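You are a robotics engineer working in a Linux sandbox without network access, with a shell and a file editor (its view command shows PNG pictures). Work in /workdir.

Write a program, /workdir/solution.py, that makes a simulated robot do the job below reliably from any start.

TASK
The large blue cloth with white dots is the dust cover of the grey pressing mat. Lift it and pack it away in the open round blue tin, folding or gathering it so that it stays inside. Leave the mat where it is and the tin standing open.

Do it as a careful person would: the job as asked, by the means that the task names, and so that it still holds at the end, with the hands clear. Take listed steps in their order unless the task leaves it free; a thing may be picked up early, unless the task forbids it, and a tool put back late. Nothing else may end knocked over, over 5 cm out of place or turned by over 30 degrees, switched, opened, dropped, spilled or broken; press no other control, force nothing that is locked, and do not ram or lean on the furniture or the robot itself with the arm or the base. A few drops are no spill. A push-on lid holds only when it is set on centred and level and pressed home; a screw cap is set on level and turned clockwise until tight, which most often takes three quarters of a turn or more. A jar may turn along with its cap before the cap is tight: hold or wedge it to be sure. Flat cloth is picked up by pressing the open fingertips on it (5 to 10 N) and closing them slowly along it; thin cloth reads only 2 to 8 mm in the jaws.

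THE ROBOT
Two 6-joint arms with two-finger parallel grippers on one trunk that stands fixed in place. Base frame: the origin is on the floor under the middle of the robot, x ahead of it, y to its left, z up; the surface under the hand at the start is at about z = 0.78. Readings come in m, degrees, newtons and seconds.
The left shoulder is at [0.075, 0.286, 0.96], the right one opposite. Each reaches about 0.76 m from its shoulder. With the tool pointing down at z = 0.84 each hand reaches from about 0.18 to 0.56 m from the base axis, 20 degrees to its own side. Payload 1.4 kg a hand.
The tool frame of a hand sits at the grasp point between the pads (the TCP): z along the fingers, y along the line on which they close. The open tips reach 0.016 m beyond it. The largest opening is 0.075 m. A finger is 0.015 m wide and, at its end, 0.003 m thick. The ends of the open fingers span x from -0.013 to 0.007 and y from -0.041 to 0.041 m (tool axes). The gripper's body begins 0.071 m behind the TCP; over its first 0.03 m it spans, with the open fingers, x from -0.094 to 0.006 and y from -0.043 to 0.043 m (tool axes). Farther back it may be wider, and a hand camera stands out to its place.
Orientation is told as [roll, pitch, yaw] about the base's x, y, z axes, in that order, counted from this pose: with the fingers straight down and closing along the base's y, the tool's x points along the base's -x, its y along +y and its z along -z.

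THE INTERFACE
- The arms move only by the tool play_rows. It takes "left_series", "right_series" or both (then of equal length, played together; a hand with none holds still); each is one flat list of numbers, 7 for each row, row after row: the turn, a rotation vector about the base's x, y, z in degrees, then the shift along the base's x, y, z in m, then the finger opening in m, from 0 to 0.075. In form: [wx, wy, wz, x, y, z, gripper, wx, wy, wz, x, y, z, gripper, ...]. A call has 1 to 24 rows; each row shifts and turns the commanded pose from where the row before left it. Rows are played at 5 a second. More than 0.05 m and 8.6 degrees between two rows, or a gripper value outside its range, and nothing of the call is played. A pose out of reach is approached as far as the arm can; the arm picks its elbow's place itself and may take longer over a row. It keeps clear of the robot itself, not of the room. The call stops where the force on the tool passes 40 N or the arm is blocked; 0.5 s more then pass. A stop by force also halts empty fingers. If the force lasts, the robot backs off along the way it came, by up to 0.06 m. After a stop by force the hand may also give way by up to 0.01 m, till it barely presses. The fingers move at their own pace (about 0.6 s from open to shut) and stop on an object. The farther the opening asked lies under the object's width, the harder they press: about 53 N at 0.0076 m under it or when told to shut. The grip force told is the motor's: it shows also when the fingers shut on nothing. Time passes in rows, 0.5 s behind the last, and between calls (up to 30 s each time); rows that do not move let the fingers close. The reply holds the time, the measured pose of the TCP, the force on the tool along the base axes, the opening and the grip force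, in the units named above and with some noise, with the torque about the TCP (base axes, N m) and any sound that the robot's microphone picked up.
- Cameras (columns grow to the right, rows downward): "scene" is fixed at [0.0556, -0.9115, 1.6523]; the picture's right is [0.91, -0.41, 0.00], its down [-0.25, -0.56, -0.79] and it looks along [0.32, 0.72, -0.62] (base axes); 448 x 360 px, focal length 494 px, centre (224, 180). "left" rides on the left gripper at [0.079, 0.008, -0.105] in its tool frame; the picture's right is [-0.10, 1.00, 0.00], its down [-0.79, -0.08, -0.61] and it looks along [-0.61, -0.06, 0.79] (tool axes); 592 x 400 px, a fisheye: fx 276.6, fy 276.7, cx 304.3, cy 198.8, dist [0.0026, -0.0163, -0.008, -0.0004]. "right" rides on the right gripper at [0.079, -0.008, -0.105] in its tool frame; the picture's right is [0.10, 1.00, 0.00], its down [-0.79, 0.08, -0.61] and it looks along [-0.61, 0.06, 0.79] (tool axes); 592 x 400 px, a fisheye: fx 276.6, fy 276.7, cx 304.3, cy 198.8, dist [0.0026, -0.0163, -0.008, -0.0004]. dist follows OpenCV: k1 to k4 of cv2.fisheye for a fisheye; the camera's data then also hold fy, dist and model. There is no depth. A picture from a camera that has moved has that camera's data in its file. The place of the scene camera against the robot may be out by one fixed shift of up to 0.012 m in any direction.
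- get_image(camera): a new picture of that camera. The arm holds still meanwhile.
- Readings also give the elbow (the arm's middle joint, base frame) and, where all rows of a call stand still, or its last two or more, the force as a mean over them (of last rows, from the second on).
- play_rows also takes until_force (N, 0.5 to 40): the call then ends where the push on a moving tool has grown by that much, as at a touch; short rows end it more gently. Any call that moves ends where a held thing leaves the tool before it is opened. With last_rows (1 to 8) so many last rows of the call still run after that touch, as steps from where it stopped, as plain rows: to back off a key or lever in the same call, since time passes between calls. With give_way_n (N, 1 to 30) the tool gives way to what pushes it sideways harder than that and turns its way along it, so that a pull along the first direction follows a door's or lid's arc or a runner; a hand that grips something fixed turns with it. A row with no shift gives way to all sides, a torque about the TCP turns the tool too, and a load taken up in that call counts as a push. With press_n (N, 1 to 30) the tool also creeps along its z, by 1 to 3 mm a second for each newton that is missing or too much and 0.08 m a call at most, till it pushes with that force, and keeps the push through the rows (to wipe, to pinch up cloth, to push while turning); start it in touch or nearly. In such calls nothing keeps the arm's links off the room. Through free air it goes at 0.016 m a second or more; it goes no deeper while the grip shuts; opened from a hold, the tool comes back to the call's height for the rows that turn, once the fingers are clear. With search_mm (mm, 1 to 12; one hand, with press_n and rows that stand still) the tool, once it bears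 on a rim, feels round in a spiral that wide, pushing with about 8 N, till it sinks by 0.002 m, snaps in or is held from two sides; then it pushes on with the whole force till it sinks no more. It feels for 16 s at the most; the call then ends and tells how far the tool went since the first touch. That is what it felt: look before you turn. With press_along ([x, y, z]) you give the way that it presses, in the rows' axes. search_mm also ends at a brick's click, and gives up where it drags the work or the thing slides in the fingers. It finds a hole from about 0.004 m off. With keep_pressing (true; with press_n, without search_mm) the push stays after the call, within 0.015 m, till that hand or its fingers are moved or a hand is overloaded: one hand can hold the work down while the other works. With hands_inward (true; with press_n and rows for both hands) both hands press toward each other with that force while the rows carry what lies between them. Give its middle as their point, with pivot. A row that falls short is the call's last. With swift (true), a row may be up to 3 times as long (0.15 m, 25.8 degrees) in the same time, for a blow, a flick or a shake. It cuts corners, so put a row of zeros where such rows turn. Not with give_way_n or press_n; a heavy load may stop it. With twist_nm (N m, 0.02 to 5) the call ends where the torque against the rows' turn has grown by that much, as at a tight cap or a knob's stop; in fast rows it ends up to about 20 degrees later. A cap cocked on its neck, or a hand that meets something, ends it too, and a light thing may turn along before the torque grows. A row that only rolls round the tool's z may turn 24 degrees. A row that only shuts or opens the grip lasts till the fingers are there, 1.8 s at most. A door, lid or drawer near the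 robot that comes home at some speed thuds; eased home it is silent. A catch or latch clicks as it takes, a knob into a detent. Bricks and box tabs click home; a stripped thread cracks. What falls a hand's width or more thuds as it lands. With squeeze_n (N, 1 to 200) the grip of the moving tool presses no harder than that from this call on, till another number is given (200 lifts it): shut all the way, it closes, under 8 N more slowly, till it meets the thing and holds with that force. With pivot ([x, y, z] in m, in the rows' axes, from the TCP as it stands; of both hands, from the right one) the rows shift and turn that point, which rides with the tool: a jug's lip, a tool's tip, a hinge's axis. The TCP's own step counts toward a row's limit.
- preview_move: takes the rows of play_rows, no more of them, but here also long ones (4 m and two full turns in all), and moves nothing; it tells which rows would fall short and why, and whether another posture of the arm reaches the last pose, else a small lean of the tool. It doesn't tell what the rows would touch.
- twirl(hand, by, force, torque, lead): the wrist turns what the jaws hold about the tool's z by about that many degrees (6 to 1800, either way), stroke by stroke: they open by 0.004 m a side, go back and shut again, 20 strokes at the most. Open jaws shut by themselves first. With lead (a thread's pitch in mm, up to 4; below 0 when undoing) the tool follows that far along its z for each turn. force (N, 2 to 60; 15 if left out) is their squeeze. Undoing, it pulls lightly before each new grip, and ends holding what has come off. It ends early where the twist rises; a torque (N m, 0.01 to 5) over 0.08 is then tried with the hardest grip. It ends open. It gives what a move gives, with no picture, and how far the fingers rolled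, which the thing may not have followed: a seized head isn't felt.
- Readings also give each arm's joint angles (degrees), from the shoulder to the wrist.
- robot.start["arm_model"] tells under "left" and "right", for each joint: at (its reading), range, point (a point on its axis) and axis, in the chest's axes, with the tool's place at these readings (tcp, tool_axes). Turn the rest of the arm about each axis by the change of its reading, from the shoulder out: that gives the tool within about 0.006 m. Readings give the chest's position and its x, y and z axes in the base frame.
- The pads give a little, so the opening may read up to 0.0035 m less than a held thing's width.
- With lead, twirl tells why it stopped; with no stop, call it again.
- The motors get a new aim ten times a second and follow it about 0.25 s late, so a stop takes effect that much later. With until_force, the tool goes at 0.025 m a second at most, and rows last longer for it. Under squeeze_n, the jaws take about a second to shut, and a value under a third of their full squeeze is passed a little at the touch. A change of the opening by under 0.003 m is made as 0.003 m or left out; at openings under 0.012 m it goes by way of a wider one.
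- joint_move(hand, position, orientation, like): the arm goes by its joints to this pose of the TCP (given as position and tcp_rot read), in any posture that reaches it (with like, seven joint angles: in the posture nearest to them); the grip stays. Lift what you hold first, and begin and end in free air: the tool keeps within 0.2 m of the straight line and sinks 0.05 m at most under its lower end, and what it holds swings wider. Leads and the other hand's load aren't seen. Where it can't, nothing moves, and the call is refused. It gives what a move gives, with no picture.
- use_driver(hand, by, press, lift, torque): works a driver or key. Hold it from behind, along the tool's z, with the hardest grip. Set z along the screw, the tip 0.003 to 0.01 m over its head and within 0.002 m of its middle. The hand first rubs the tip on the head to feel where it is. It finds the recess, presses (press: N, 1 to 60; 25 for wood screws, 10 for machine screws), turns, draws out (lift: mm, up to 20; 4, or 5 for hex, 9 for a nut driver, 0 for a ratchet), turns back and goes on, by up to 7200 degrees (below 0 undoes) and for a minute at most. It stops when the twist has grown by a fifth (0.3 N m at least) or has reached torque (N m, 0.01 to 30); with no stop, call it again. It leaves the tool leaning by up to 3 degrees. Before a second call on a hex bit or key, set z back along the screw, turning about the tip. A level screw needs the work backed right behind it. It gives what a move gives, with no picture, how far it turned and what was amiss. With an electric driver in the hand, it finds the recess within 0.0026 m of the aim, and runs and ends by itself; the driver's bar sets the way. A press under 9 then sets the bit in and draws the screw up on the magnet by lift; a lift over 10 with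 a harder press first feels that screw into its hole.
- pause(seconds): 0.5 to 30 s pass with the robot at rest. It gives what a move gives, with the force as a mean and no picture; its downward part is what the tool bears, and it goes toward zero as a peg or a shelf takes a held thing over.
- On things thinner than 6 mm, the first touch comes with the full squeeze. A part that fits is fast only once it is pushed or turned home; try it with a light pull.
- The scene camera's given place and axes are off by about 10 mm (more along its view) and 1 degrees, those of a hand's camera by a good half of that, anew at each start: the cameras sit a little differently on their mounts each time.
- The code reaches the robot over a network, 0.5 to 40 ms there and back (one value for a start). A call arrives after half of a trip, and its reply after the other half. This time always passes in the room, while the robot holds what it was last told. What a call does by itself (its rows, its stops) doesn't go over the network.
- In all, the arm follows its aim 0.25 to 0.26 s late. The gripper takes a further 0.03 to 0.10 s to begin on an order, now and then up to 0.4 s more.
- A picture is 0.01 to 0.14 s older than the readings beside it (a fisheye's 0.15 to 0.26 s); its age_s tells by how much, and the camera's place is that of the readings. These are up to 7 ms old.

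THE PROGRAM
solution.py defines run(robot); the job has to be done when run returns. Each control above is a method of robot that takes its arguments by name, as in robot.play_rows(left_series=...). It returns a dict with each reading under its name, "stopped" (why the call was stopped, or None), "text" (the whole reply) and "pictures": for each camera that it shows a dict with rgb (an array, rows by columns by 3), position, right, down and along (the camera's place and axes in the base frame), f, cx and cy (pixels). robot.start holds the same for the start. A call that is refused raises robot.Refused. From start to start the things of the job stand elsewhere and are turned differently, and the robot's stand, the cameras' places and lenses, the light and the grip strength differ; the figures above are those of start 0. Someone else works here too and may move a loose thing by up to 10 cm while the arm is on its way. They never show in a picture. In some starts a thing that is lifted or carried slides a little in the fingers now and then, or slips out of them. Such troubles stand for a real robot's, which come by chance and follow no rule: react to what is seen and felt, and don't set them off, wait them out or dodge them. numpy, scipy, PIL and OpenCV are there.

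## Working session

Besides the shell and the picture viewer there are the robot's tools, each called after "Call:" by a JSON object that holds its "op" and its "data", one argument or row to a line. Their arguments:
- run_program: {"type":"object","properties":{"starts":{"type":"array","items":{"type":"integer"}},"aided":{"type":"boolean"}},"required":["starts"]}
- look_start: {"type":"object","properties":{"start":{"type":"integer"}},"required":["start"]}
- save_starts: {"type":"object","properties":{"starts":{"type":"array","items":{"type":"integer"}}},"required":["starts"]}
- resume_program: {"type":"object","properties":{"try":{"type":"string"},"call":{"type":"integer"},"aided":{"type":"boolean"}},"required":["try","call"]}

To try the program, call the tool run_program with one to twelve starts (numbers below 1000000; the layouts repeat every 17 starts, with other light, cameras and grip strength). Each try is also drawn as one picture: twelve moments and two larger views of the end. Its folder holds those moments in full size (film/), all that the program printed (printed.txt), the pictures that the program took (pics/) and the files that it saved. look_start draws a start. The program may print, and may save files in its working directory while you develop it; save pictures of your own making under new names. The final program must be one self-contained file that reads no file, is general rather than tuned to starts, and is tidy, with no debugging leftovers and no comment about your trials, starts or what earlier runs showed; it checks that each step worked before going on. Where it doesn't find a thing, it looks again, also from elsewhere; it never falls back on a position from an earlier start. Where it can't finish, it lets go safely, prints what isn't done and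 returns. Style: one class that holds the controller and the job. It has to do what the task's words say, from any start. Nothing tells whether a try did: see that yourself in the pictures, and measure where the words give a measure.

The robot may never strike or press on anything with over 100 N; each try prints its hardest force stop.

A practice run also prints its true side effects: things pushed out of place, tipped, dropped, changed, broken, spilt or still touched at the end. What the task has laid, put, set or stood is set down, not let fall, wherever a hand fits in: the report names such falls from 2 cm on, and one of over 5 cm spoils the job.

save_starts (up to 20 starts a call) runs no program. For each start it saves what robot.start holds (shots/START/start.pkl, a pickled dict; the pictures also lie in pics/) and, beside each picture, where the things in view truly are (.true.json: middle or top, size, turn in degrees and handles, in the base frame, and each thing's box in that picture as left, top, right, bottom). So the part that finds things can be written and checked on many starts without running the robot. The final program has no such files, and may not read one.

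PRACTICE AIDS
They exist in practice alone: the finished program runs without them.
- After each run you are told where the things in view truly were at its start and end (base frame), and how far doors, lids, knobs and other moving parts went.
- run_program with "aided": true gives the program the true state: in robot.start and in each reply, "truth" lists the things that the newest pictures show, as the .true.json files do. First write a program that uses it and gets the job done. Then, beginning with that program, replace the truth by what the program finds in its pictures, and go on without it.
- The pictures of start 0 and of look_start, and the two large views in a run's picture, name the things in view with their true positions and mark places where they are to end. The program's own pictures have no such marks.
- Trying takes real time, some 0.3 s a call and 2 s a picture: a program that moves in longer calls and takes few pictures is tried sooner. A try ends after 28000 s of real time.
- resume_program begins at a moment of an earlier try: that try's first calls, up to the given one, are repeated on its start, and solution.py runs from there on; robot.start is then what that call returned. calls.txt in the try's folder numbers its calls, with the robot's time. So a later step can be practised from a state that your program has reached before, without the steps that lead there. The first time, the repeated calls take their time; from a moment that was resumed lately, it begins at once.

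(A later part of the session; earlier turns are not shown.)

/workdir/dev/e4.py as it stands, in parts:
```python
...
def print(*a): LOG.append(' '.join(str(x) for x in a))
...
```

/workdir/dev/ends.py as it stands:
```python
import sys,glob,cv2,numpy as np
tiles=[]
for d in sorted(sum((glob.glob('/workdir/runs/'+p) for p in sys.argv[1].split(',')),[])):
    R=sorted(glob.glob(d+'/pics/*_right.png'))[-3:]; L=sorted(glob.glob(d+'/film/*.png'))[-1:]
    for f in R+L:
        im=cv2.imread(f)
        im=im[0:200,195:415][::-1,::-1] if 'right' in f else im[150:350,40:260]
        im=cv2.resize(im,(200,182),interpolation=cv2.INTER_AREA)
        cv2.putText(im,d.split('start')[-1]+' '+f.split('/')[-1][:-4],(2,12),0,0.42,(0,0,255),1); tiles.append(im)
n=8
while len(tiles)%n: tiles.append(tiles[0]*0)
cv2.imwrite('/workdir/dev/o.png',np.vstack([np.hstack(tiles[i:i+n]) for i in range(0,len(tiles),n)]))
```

View /workdir/dev/o.png

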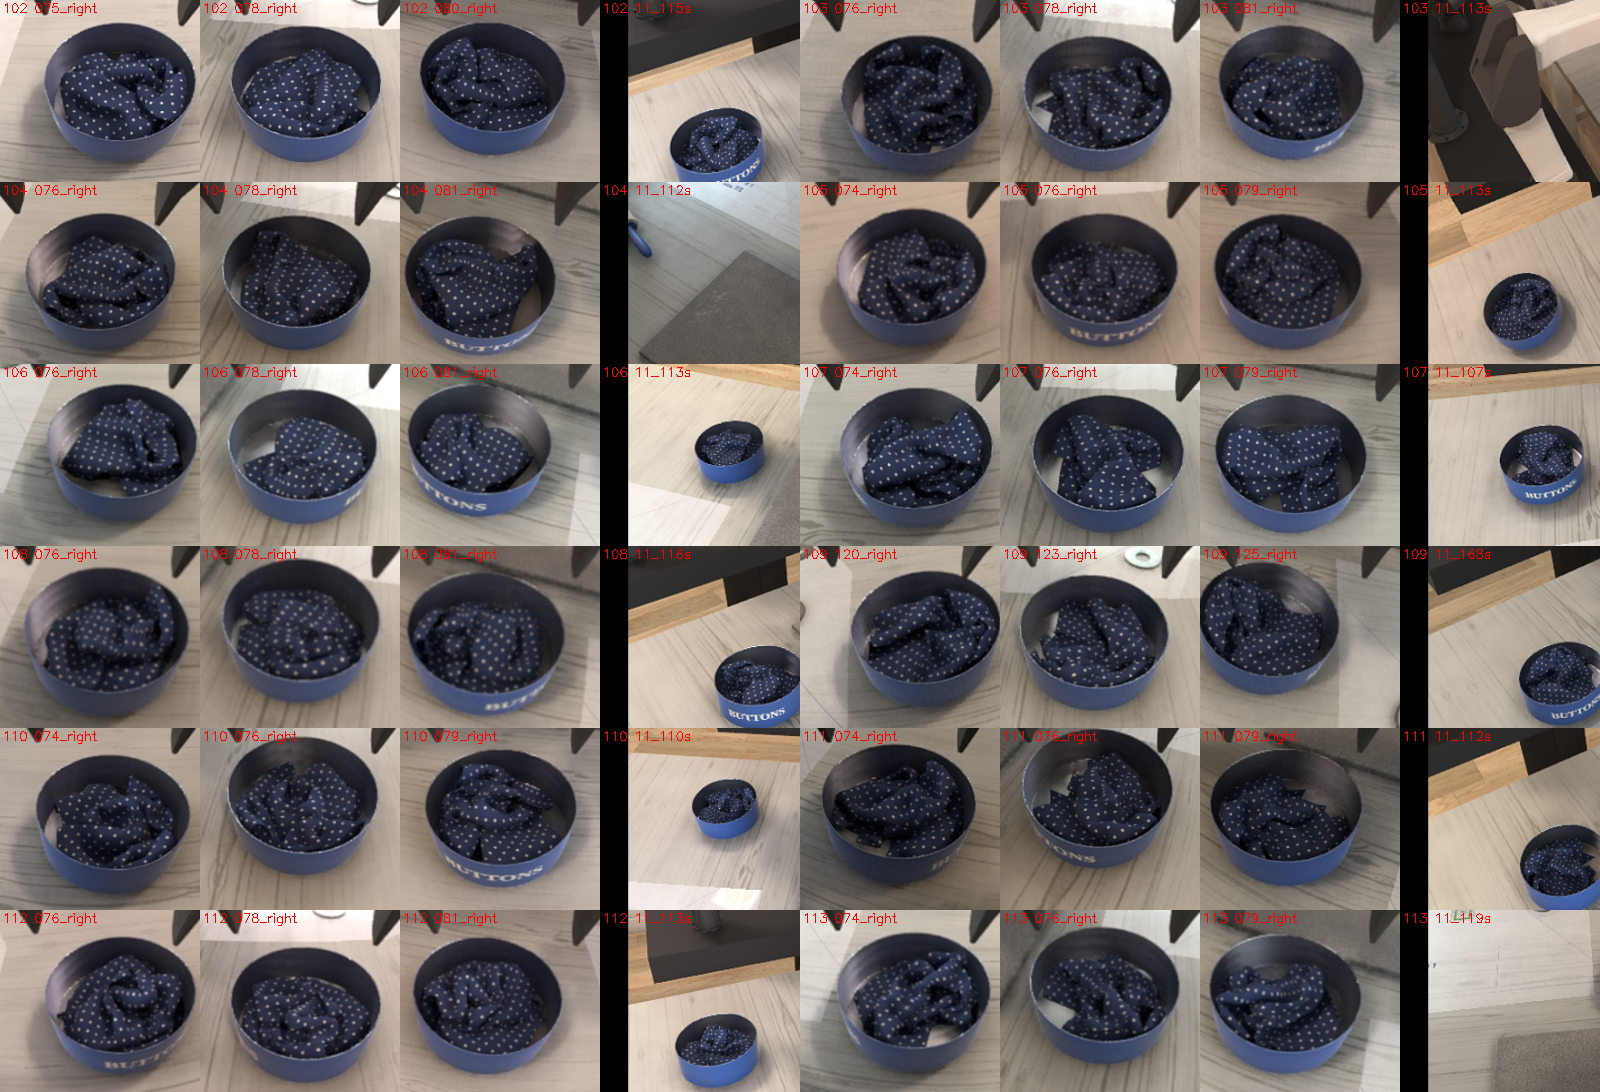

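Call:
{"op": "run_program", "data": {
  "starts": [114,115,116,117,118,1234,20417,77777,314159,500003,862001,999983]
}}

```text
start 114: the program ran to its end; ended at 105 s after 67 calls; force stops 0; side effects: none; picture: runs/023_start114/film.png
truly, at the start (base frame, m): dotted tie cloth middle [0.575, 0.077, 0.793], its own corners [[0.425, 0.194, 0.793], [0.429, -0.029, 0.793], [0.709, -0.028, 0.793], [0.706, 0.194, 0.796]], 100% lying open; biscuit tin middle [0.51, -0.213, 0.805], turned 158.0 degrees; paper ball middle [0.325, 0.39, 0.792], turned -38.0 degrees; pressing mat middle [0.59, 0.08, 0.786], turned -90.0 degrees
truly, at the end (base frame, m): dotted tie cloth middle [0.499, -0.219, 0.797], its own corners [[0.481, -0.263, 0.786], [0.466, -0.176, 0.796], [0.538, -0.249, 0.786], [0.496, -0.156, 0.785]], 19% lying open; biscuit tin middle [0.51, -0.213, 0.805], turned 158.0 degrees; paper ball middle [0.325, 0.39, 0.792], turned -38.0 degrees; pressing mat middle [0.59, 0.08, 0.786], turned -90.0 degrees
truly, parts that move: iron heat dial turns from 0 (shut) to 270 (open) degrees: 0 at the start, 0 to 0 on the way, 0 at the end
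The cloth is packed in the tin.

start 115: the program ran to its end; ended at 221 s after 141 calls; force stops 0; side effects: none; picture: runs/023_start115/film.png
truly, at the start (base frame, m): dotted tie cloth middle [0.574, -0.022, 0.793], its own corners [[0.425, 0.094, 0.793], [0.429, -0.129, 0.793], [0.709, -0.127, 0.793], [0.705, 0.094, 0.796]], 100% lying open; biscuit tin middle [0.426, -0.399, 0.805], turned 15.0 degrees; paper ball middle [0.324, 0.29, 0.792], turned -38.0 degrees; paper ball middle [0.395, 0.362, 0.789], turned -83.0 degrees
truly, at the end (base frame, m): dotted tie cloth middle [0.423, -0.408, 0.797], its own corners [[0.381, -0.36, 0.841], [0.364, -0.382, 0.819], [0.398, -0.397, 0.785], [0.488, -0.391, 0.785]], 20% lying open; biscuit tin middle [0.426, -0.399, 0.805], turned 15.0 degrees; paper ball middle [0.324, 0.29, 0.792], turned -38.0 degrees; paper ball middle [0.395, 0.362, 0.789], turned -83.0 degrees
truly, parts that move: iron heat dial turns from 0 (shut) to 270 (open) degrees: 0 at the start, 0 to 0 on the way, 0 at the end
The cloth is packed in the tin.

start 116: the program ran to its end; ended at 168 s after 106 calls; force stops 0; side effects: none; picture: runs/023_start116/film.png
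truly, at the start (base frame, m): dotted tie cloth middle [0.574, -0.023, 0.793], its own corners [[0.425, 0.094, 0.793], [0.429, -0.129, 0.793], [0.709, -0.128, 0.793], [0.705, 0.094, 0.796]], 100% lying open; biscuit tin middle [0.481, -0.411, 0.805], turned 40.0 degrees; paper ball middle [0.325, 0.29, 0.792], turned -38.0 degrees; paper ball middle [0.395, 0.362, 0.789], turned -83.0 degrees; pressing mat middle [0.59, -0.02, 0.786], turned -90.0 degrees
truly, at the end (base frame, m): dotted tie cloth middle [0.487, -0.402, 0.795], its own corners [[0.45, -0.371, 0.798], [0.448, -0.465, 0.812], [0.5, -0.439, 0.785], [0.462, -0.417, 0.784]], 20% lying open; biscuit tin middle [0.481, -0.411, 0.805], turned 40.0 degrees; paper ball middle [0.325, 0.29, 0.792], turned -38.0 degrees; paper ball middle [0.395, 0.362, 0.789], turned -83.0 degrees
truly, parts that move: iron heat dial turns from 0 (shut) to 270 (open) degrees: 0 at the start, 0 to 0 on the way, 0 at the end
The cloth is packed in the tin.

start 117: the program ran to its end; ended at 113 s after 69 calls; force stops 0; side effects: none; picture: runs/023_start117/film.png
truly, at the start (base frame, m): dotted tie cloth middle [0.524, 0.027, 0.793], its own corners [[0.375, 0.144, 0.793], [0.379, -0.079, 0.793], [0.659, -0.078, 0.793], [0.655, 0.144, 0.796]], 100% lying open; biscuit tin middle [0.459, -0.356, 0.805], turned -1.0 degrees; paper ball middle [0.275, 0.34, 0.792], turned -38.0 degrees; paper ball middle [0.346, 0.412, 0.789], turned -83.0 degrees; iron heat dial middle [0.695, 0.32, 0.865], turned to 0.0 degrees (shut 0.0, open 270.0); pressing mat middle [0.54, 0.03, 0.786], turned -90.0 degrees; iron middle [0.68, 0.32, 0.862], turned 0.0 degrees; silicone iron rest middle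 [0.68, 0.32, 0.783], turned -90.0 degrees
truly, at the end (base frame, m): dotted tie cloth middle [0.442, -0.36, 0.797], its own corners [[0.44, -0.302, 0.788], [0.417, -0.395, 0.785], [0.419, -0.394, 0.785], [0.464, -0.358, 0.785]], 19% lying open; biscuit tin middle [0.459, -0.356, 0.805], turned -1.0 degrees; paper ball middle [0.275, 0.34, 0.792], turned -38.0 degrees; pressing mat middle [0.54, 0.03, 0.786], turned -90.0 degrees; paper ball middle [0.346, 0.412, 0.789], turned -83.0 degrees
truly, parts that move: iron heat dial turns from 0 (shut) to 270 (open) degrees: 0 at the start, 0 to 0 on the way, 0 at the end
The cloth is packed in the tin.

start 118: the program ran to its end; ended at 110 s after 67 calls; force stops 0; side effects: none; picture: runs/023_start118/film.png
truly, at the start (base frame, m): dotted tie cloth middle [0.575, 0.077, 0.793], its own corners [[0.425, 0.194, 0.793], [0.429, -0.029, 0.793], [0.709, -0.028, 0.793], [0.706, 0.194, 0.796]], 100% lying open; biscuit tin middle [0.455, -0.251, 0.805], turned -80.0 degrees; paper ball middle [0.325, 0.39, 0.792], turned -38.0 degrees; pressing mat middle [0.59, 0.08, 0.786], turned -90.0 degrees; paper ball middle [0.396, 0.462, 0.789], turned -83.0 degrees
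truly, at the end (base frame, m): dotted tie cloth middle [0.448, -0.258, 0.794], its own corners [[0.398, -0.22, 0.784], [0.438, -0.29, 0.792], [0.406, -0.286, 0.785], [0.482, -0.223, 0.785]], 20% lying open; biscuit tin middle [0.455, -0.251, 0.805], turned -80.0 degrees; paper ball middle [0.325, 0.39, 0.792], turned -38.0 degrees; pressing mat middle [0.59, 0.08, 0.786], turned -90.0 degrees
truly, parts that move: iron heat dial turns from 0 (shut) to 270 (open) degrees: 0 at the start, 0 to 0 on the way, 0 at the end
The cloth is packed in the tin.

start 1234: the program ran to its end; ended at 117 s after 70 calls; force stops 0; side effects: none; picture: runs/023_start1234/film.png
truly, at the start (base frame, m): dotted tie cloth middle [0.525, 0.077, 0.793], its own corners [[0.375, 0.194, 0.793], [0.379, -0.029, 0.793], [0.659, -0.028, 0.793], [0.656, 0.194, 0.796]], 100% lying open; biscuit tin middle [0.429, -0.336, 0.805], turned -163.0 degrees; paper ball middle [0.275, 0.39, 0.792], turned -38.0 degrees; paper ball middle [0.346, 0.462, 0.789], turned -83.0 degrees; pressing mat middle [0.54, 0.08, 0.786], turned -90.0 degrees; iron heat dial middle [0.695, 0.37, 0.865], turned to 0.0 degrees (shut 0.0, open 270.0); iron middle [0.68, 0.37, 0.862], turned 0.0 degrees; silicone iron rest middle [0.68, 0.37, 0.783], turned -90.0 degrees
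truly, at the end (base frame, m): dotted tie cloth middle [0.415, -0.327, 0.797], its own corners [[0.385, -0.382, 0.785], [0.379, -0.336, 0.785], [0.421, -0.342, 0.784], [0.461, -0.309, 0.784]], 19% lying open; biscuit tin middle [0.429, -0.336, 0.805], turned -163.0 degrees; paper ball middle [0.275, 0.39, 0.792], turned -38.0 degrees; pressing mat middle [0.54, 0.08, 0.786], turned -90.0 degrees; steel washer middle [0.669, -0.39, 0.782], turned 120.0 degrees
truly, parts that move: iron heat dial turns from 0 (shut) to 270 (open) degrees: 0 at the start, 0 to 0 on the way, 0 at the end
The cloth is packed in the tin.

start 20417: the program ran to its end; ended at 108 s after 67 calls; force stops 0; side effects: none; picture: runs/023_start20417/film.png
truly, at the start (base frame, m): dotted tie cloth middle [0.525, 0.077, 0.793], its own corners [[0.375, 0.194, 0.793], [0.379, -0.029, 0.793], [0.659, -0.028, 0.793], [0.656, 0.194, 0.796]], 100% lying open; biscuit tin middle [0.44, -0.302, 0.805], turned 94.0 degrees; pressing mat middle [0.54, 0.08, 0.786], turned -90.0 degrees; paper ball middle [0.275, 0.39, 0.792], turned -38.0 degrees
truly, at the end (base frame, m): dotted tie cloth middle [0.429, -0.297, 0.796], its own corners [[0.411, -0.358, 0.799], [0.398, -0.301, 0.786], [0.409, -0.327, 0.785], [0.459, -0.295, 0.784]], 20% lying open; biscuit tin middle [0.44, -0.302, 0.805], turned 94.0 degrees; paper ball middle [0.275, 0.39, 0.792], turned -38.0 degrees; steel washer middle [0.669, -0.39, 0.782], turned 120.0 degrees; pressing mat middle [0.54, 0.08, 0.786], turned -90.0 degrees
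truly, parts that move: iron heat dial turns from 0 (shut) to 270 (open) degrees: 0 at the start, 0 to 0 on the way, 0 at the end
The cloth is packed in the tin.

start 77777: the program ran to its end; ended at 106 s after 67 calls; force stops 0; side effects: none; picture: runs/023_start77777/film.png
truly, at the start (base frame, m): dotted tie cloth middle [0.575, 0.077, 0.793], its own corners [[0.425, 0.194, 0.793], [0.429, -0.029, 0.793], [0.709, -0.028, 0.793], [0.706, 0.194, 0.796]], 100% lying open; biscuit tin middle [0.479, -0.26, 0.805], turned 31.0 degrees; paper ball middle [0.325, 0.39, 0.792], turned -38.0 degrees; pressing mat middle [0.59, 0.08, 0.786], turned -90.0 degrees
truly, at the end (base frame, m): dotted tie cloth middle [0.466, -0.256, 0.797], its own corners [[0.463, -0.209, 0.786], [0.44, -0.291, 0.785], [0.446, -0.272, 0.784], [0.514, -0.232, 0.784]], 20% lying open; biscuit tin middle [0.479, -0.26, 0.805], turned 31.0 degrees; paper ball middle [0.325, 0.39, 0.792], turned -38.0 degrees
truly, parts that move: iron heat dial turns from 0 (shut) to 270 (open) degrees: 0 at the start, 0 to 0 on the way, 0 at the end
The cloth is packed in the tin.

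start 314159: the program ran to its end; ended at 110 s after 69 calls; force stops 0; side effects: none; picture: runs/023_start314159/film.png
truly, at the start (base frame, m): dotted tie cloth middle [0.575, 0.077, 0.793], its own corners [[0.425, 0.194, 0.793], [0.429, -0.029, 0.793], [0.709, -0.028, 0.793], [0.706, 0.194, 0.796]], 100% lying open; biscuit tin middle [0.455, -0.251, 0.805], turned -80.0 degrees; pressing mat middle [0.59, 0.08, 0.786], turned -90.0 degrees; paper ball middle [0.325, 0.39, 0.792], turned -38.0 degrees
truly, at the end (base frame, m): dotted tie cloth middle [0.445, -0.251, 0.797], its own corners [[0.407, -0.261, 0.786], [0.433, -0.3, 0.787], [0.417, -0.302, 0.792], [0.427, -0.246, 0.784]], 20% lying open; biscuit tin middle [0.455, -0.251, 0.805], turned -80.0 degrees; paper ball middle [0.325, 0.39, 0.792], turned -38.0 degrees; pressing mat middle [0.59, 0.08, 0.786], turned -90.0 degrees
truly, parts that move: iron heat dial turns from 0 (shut) to 270 (open) degrees: 0 at the start, 0 to 0 on the way, 0 at the end
The cloth is packed in the tin.

start 500003: the program ran to its end; ended at 112 s after 67 calls; force stops 0; side effects: none; picture: runs/023_start500003/film.png
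truly, at the start (base frame, m): dotted tie cloth middle [0.575, 0.077, 0.793], its own corners [[0.425, 0.194, 0.793], [0.429, -0.029, 0.793], [0.709, -0.028, 0.793], [0.706, 0.194, 0.796]], 100% lying open; biscuit tin middle [0.455, -0.251, 0.805], turned -80.0 degrees; pressing mat middle [0.59, 0.08, 0.786], turned -90.0 degrees; paper ball middle [0.325, 0.39, 0.792], turned -38.0 degrees
truly, at the end (base frame, m): dotted tie cloth middle [0.444, -0.254, 0.796], its own corners [[0.4, -0.219, 0.788], [0.431, -0.291, 0.785], [0.409, -0.296, 0.785], [0.434, -0.239, 0.784]], 20% lying open; biscuit tin middle [0.455, -0.251, 0.805], turned -80.0 degrees; paper ball middle [0.325, 0.39, 0.792], turned -38.0 degrees; pressing mat middle [0.59, 0.08, 0.786], turned -90.0 degrees
truly, parts that move: iron heat dial turns from 0 (shut) to 270 (open) degrees: 0 at the start, 0 to 0 on the way, 0 at the end
The cloth is packed in the tin.

start 862001: the program ran to its end; ended at 111 s after 67 calls; force stops 0; side effects: none; picture: runs/023_start862001/film.png
truly, at the start (base frame, m): dotted tie cloth middle [0.575, 0.077, 0.793], its own corners [[0.425, 0.194, 0.793], [0.429, -0.029, 0.793], [0.709, -0.028, 0.793], [0.706, 0.194, 0.796]], 100% lying open; biscuit tin middle [0.455, -0.251, 0.805], turned -80.0 degrees; paper ball middle [0.325, 0.39, 0.792], turned -38.0 degrees; pressing mat middle [0.59, 0.08, 0.786], turned -90.0 degrees
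truly, at the end (base frame, m): dotted tie cloth middle [0.447, -0.255, 0.794], its own corners [[0.394, -0.24, 0.789], [0.4, -0.282, 0.784], [0.406, -0.29, 0.795], [0.429, -0.255, 0.784]], 19% lying open; biscuit tin middle [0.455, -0.251, 0.805], turned -80.0 degrees; paper ball middle [0.325, 0.39, 0.792], turned -38.0 degrees; pressing mat middle [0.59, 0.08, 0.786], turned -90.0 degrees
truly, parts that move: iron heat dial turns from 0 (shut) to 270 (open) degrees: 0 at the start, 0 to 0 on the way, 0 at the end
The cloth is packed in the tin.

start 999983: the program ran to its end; ended at 112 s after 70 calls; force stops 0; side effects: none; picture: runs/023_start999983/film.png
truly, at the start (base frame, m): dotted tie cloth middle [0.575, 0.077, 0.793], its own corners [[0.425, 0.194, 0.793], [0.429, -0.029, 0.793], [0.709, -0.028, 0.793], [0.706, 0.194, 0.796]], 100% lying open; biscuit tin middle [0.499, -0.192, 0.805], turned -105.0 degrees; paper ball middle [0.325, 0.39, 0.792], turned -38.0 degrees; pressing mat middle [0.59, 0.08, 0.786], turned -90.0 degrees
truly, at the end (base frame, m): dotted tie cloth middle [0.493, -0.196, 0.795], its own corners [[0.438, -0.178, 0.799], [0.441, -0.172, 0.807], [0.436, -0.197, 0.797], [0.544, -0.155, 0.788]], 19% lying open; biscuit tin middle [0.499, -0.192, 0.805], turned -105.0 degrees; paper ball middle [0.325, 0.39, 0.792], turned -38.0 degrees; pressing mat middle [0.59, 0.08, 0.786], turned -90.0 degrees
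truly, parts that move: iron heat dial turns from 0 (shut) to 270 (open) degrees: 0 at the start, 0 to 0 on the way, 0 at the end
The cloth is packed in the tin.
```

```bash
cd /workdir; python3 dev/ends.py '023_*'; cat runs/023_*/printed.txt | sort | uniq -c
```

```text
     12 The cloth is packed in the tin.
```

View /workdir/dev/o.png

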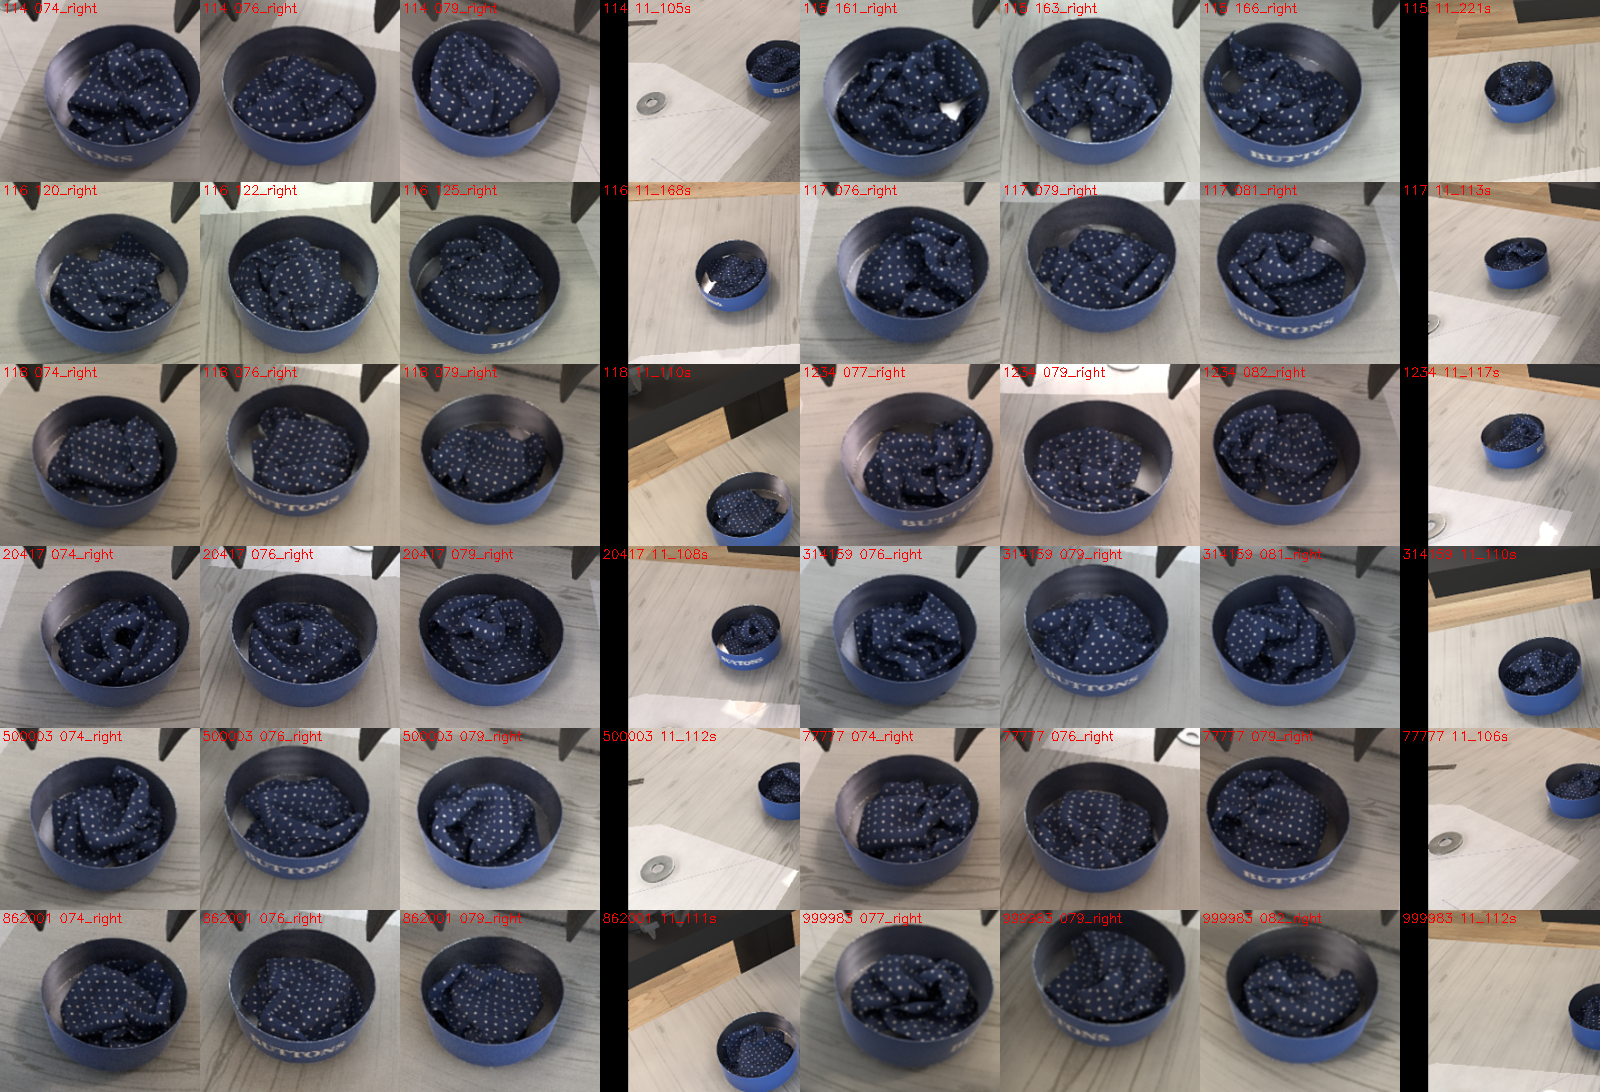

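```bash
cd /workdir; python3 - <<'P'
import glob,cv2,numpy as np,re,ast
rows=[]
for d in ('runs/022_start109','runs/023_start115','runs/023_start116'):
    R=[f for f in sorted(glob.glob(d+'/pics/*_right.png')) if int(f.split('/')[-1][:3])>60]
    t=[]
    for f in R:
        im=cv2.resize(cv2.imread(f)[0:200,185:425][::-1,::-1],(180,150),interpolation=cv2.INTER_AREA)
        cv2.putText(im,d[-3:]+' '+f.split('/')[-1][:3],(2,12),0,0.42,(0,0,255),1); t.append(im)
    t=(t+[t[0]*0]*9)[:9]; rows.append(np.hstack(t))
cv2.imwrite('dev/o.png',np.vstack(rows))
src=open('solution.py').read(); tree=ast.parse(src)
names=[n.name for n in ast.walk(tree) if isinstance(n,(ast.FunctionDef,ast.ClassDef))]+[n.id for n in ast.walk(tree) if isinstance(n,ast.Name) and isinstance(n.ctx,ast.Store)]
print('unused:',sorted({n for n in names if len(re.findall(r'\b'+n+r'\b',src))<2}))
print('file/truth use:',re.findall(r'open\(|pickle|truth|imwrite|imread',src))
P
cmp solution.py dev/core.py && cmp solution.py runs/023_start115/solution.py && echo same; grep -n '#' solution.py; grep -il "stop" runs/02[23]_*/calls.txt | head; head -5 runs/023_start115/calls.txt | cut -c1-200
```

```text
unused: ['__init__']
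file/truth use: []
same
16:# Sizes and heights, in m.
22:CLEAR = RIM + 0.07              # TCP height at which the fingers pass over the tin
24:FARTHEST = 0.615                # farthest pinch, from the arm's own base axis
25:SPIRAL = 0.03                   # radius on which the cloth is lowered
30:# The arm in its own vertical plane.
36:BLUE = 0.28                     # least blueness of cloth and tin
37:GOOD_FIT = 0.48                 # least score of a tin that counts as seen
38:FAIR_FIT = 0.38                 # the same, where the tin is expected
39:HIDDEN = 0.45                   # score of a part of the tin that the cloth hides
40:FILLED = 0.3                    # least share of the tin's inside that packed cloth covers
43:# How far a camera's height (m), its lean (rad) and a place that it shows (m) may be out.
75:# ---- Pictures
145:# ---- Finding the tin
191:        # A trial's first two numbers fix a line of sight; a lean slides the tin along it.
232:# ---- Finding the cloth
315:    # ---- Moving
383:    # ---- Looking
495:    # ---- The job
505:        # The joints are soft: an aim some way under the surface makes the push.
1 0.0 s get_image
2 4.6 s play_rows
3 8.7 s play_rows
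4 8.7 s get_image
5 12.8 s play_rows
```

View /workdir/dev/o.png

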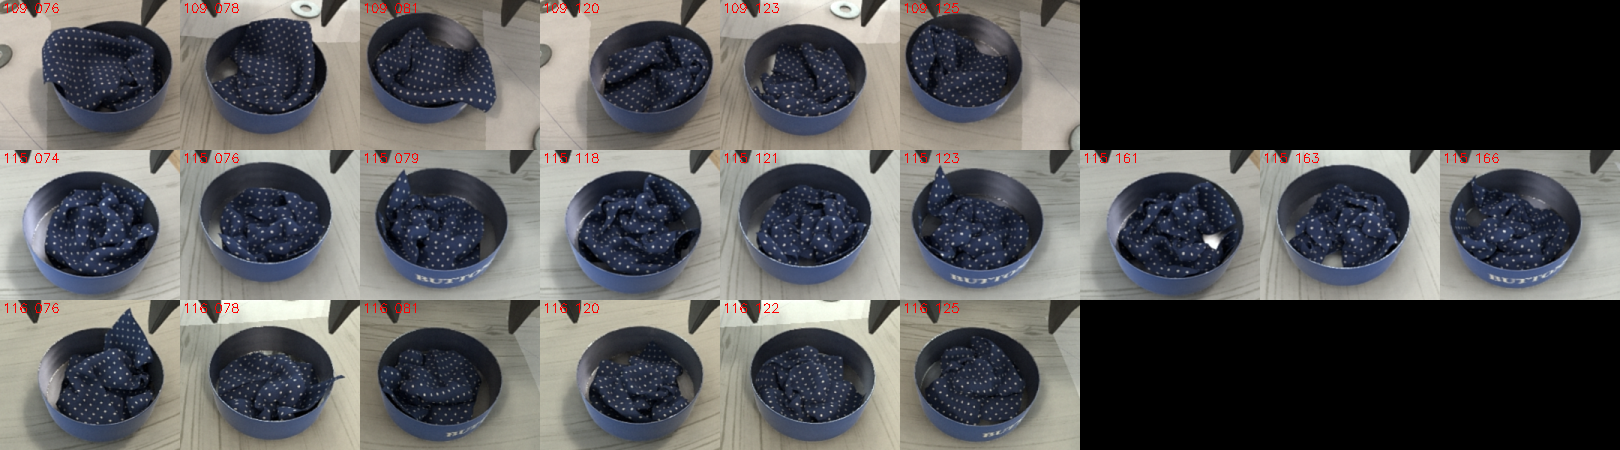

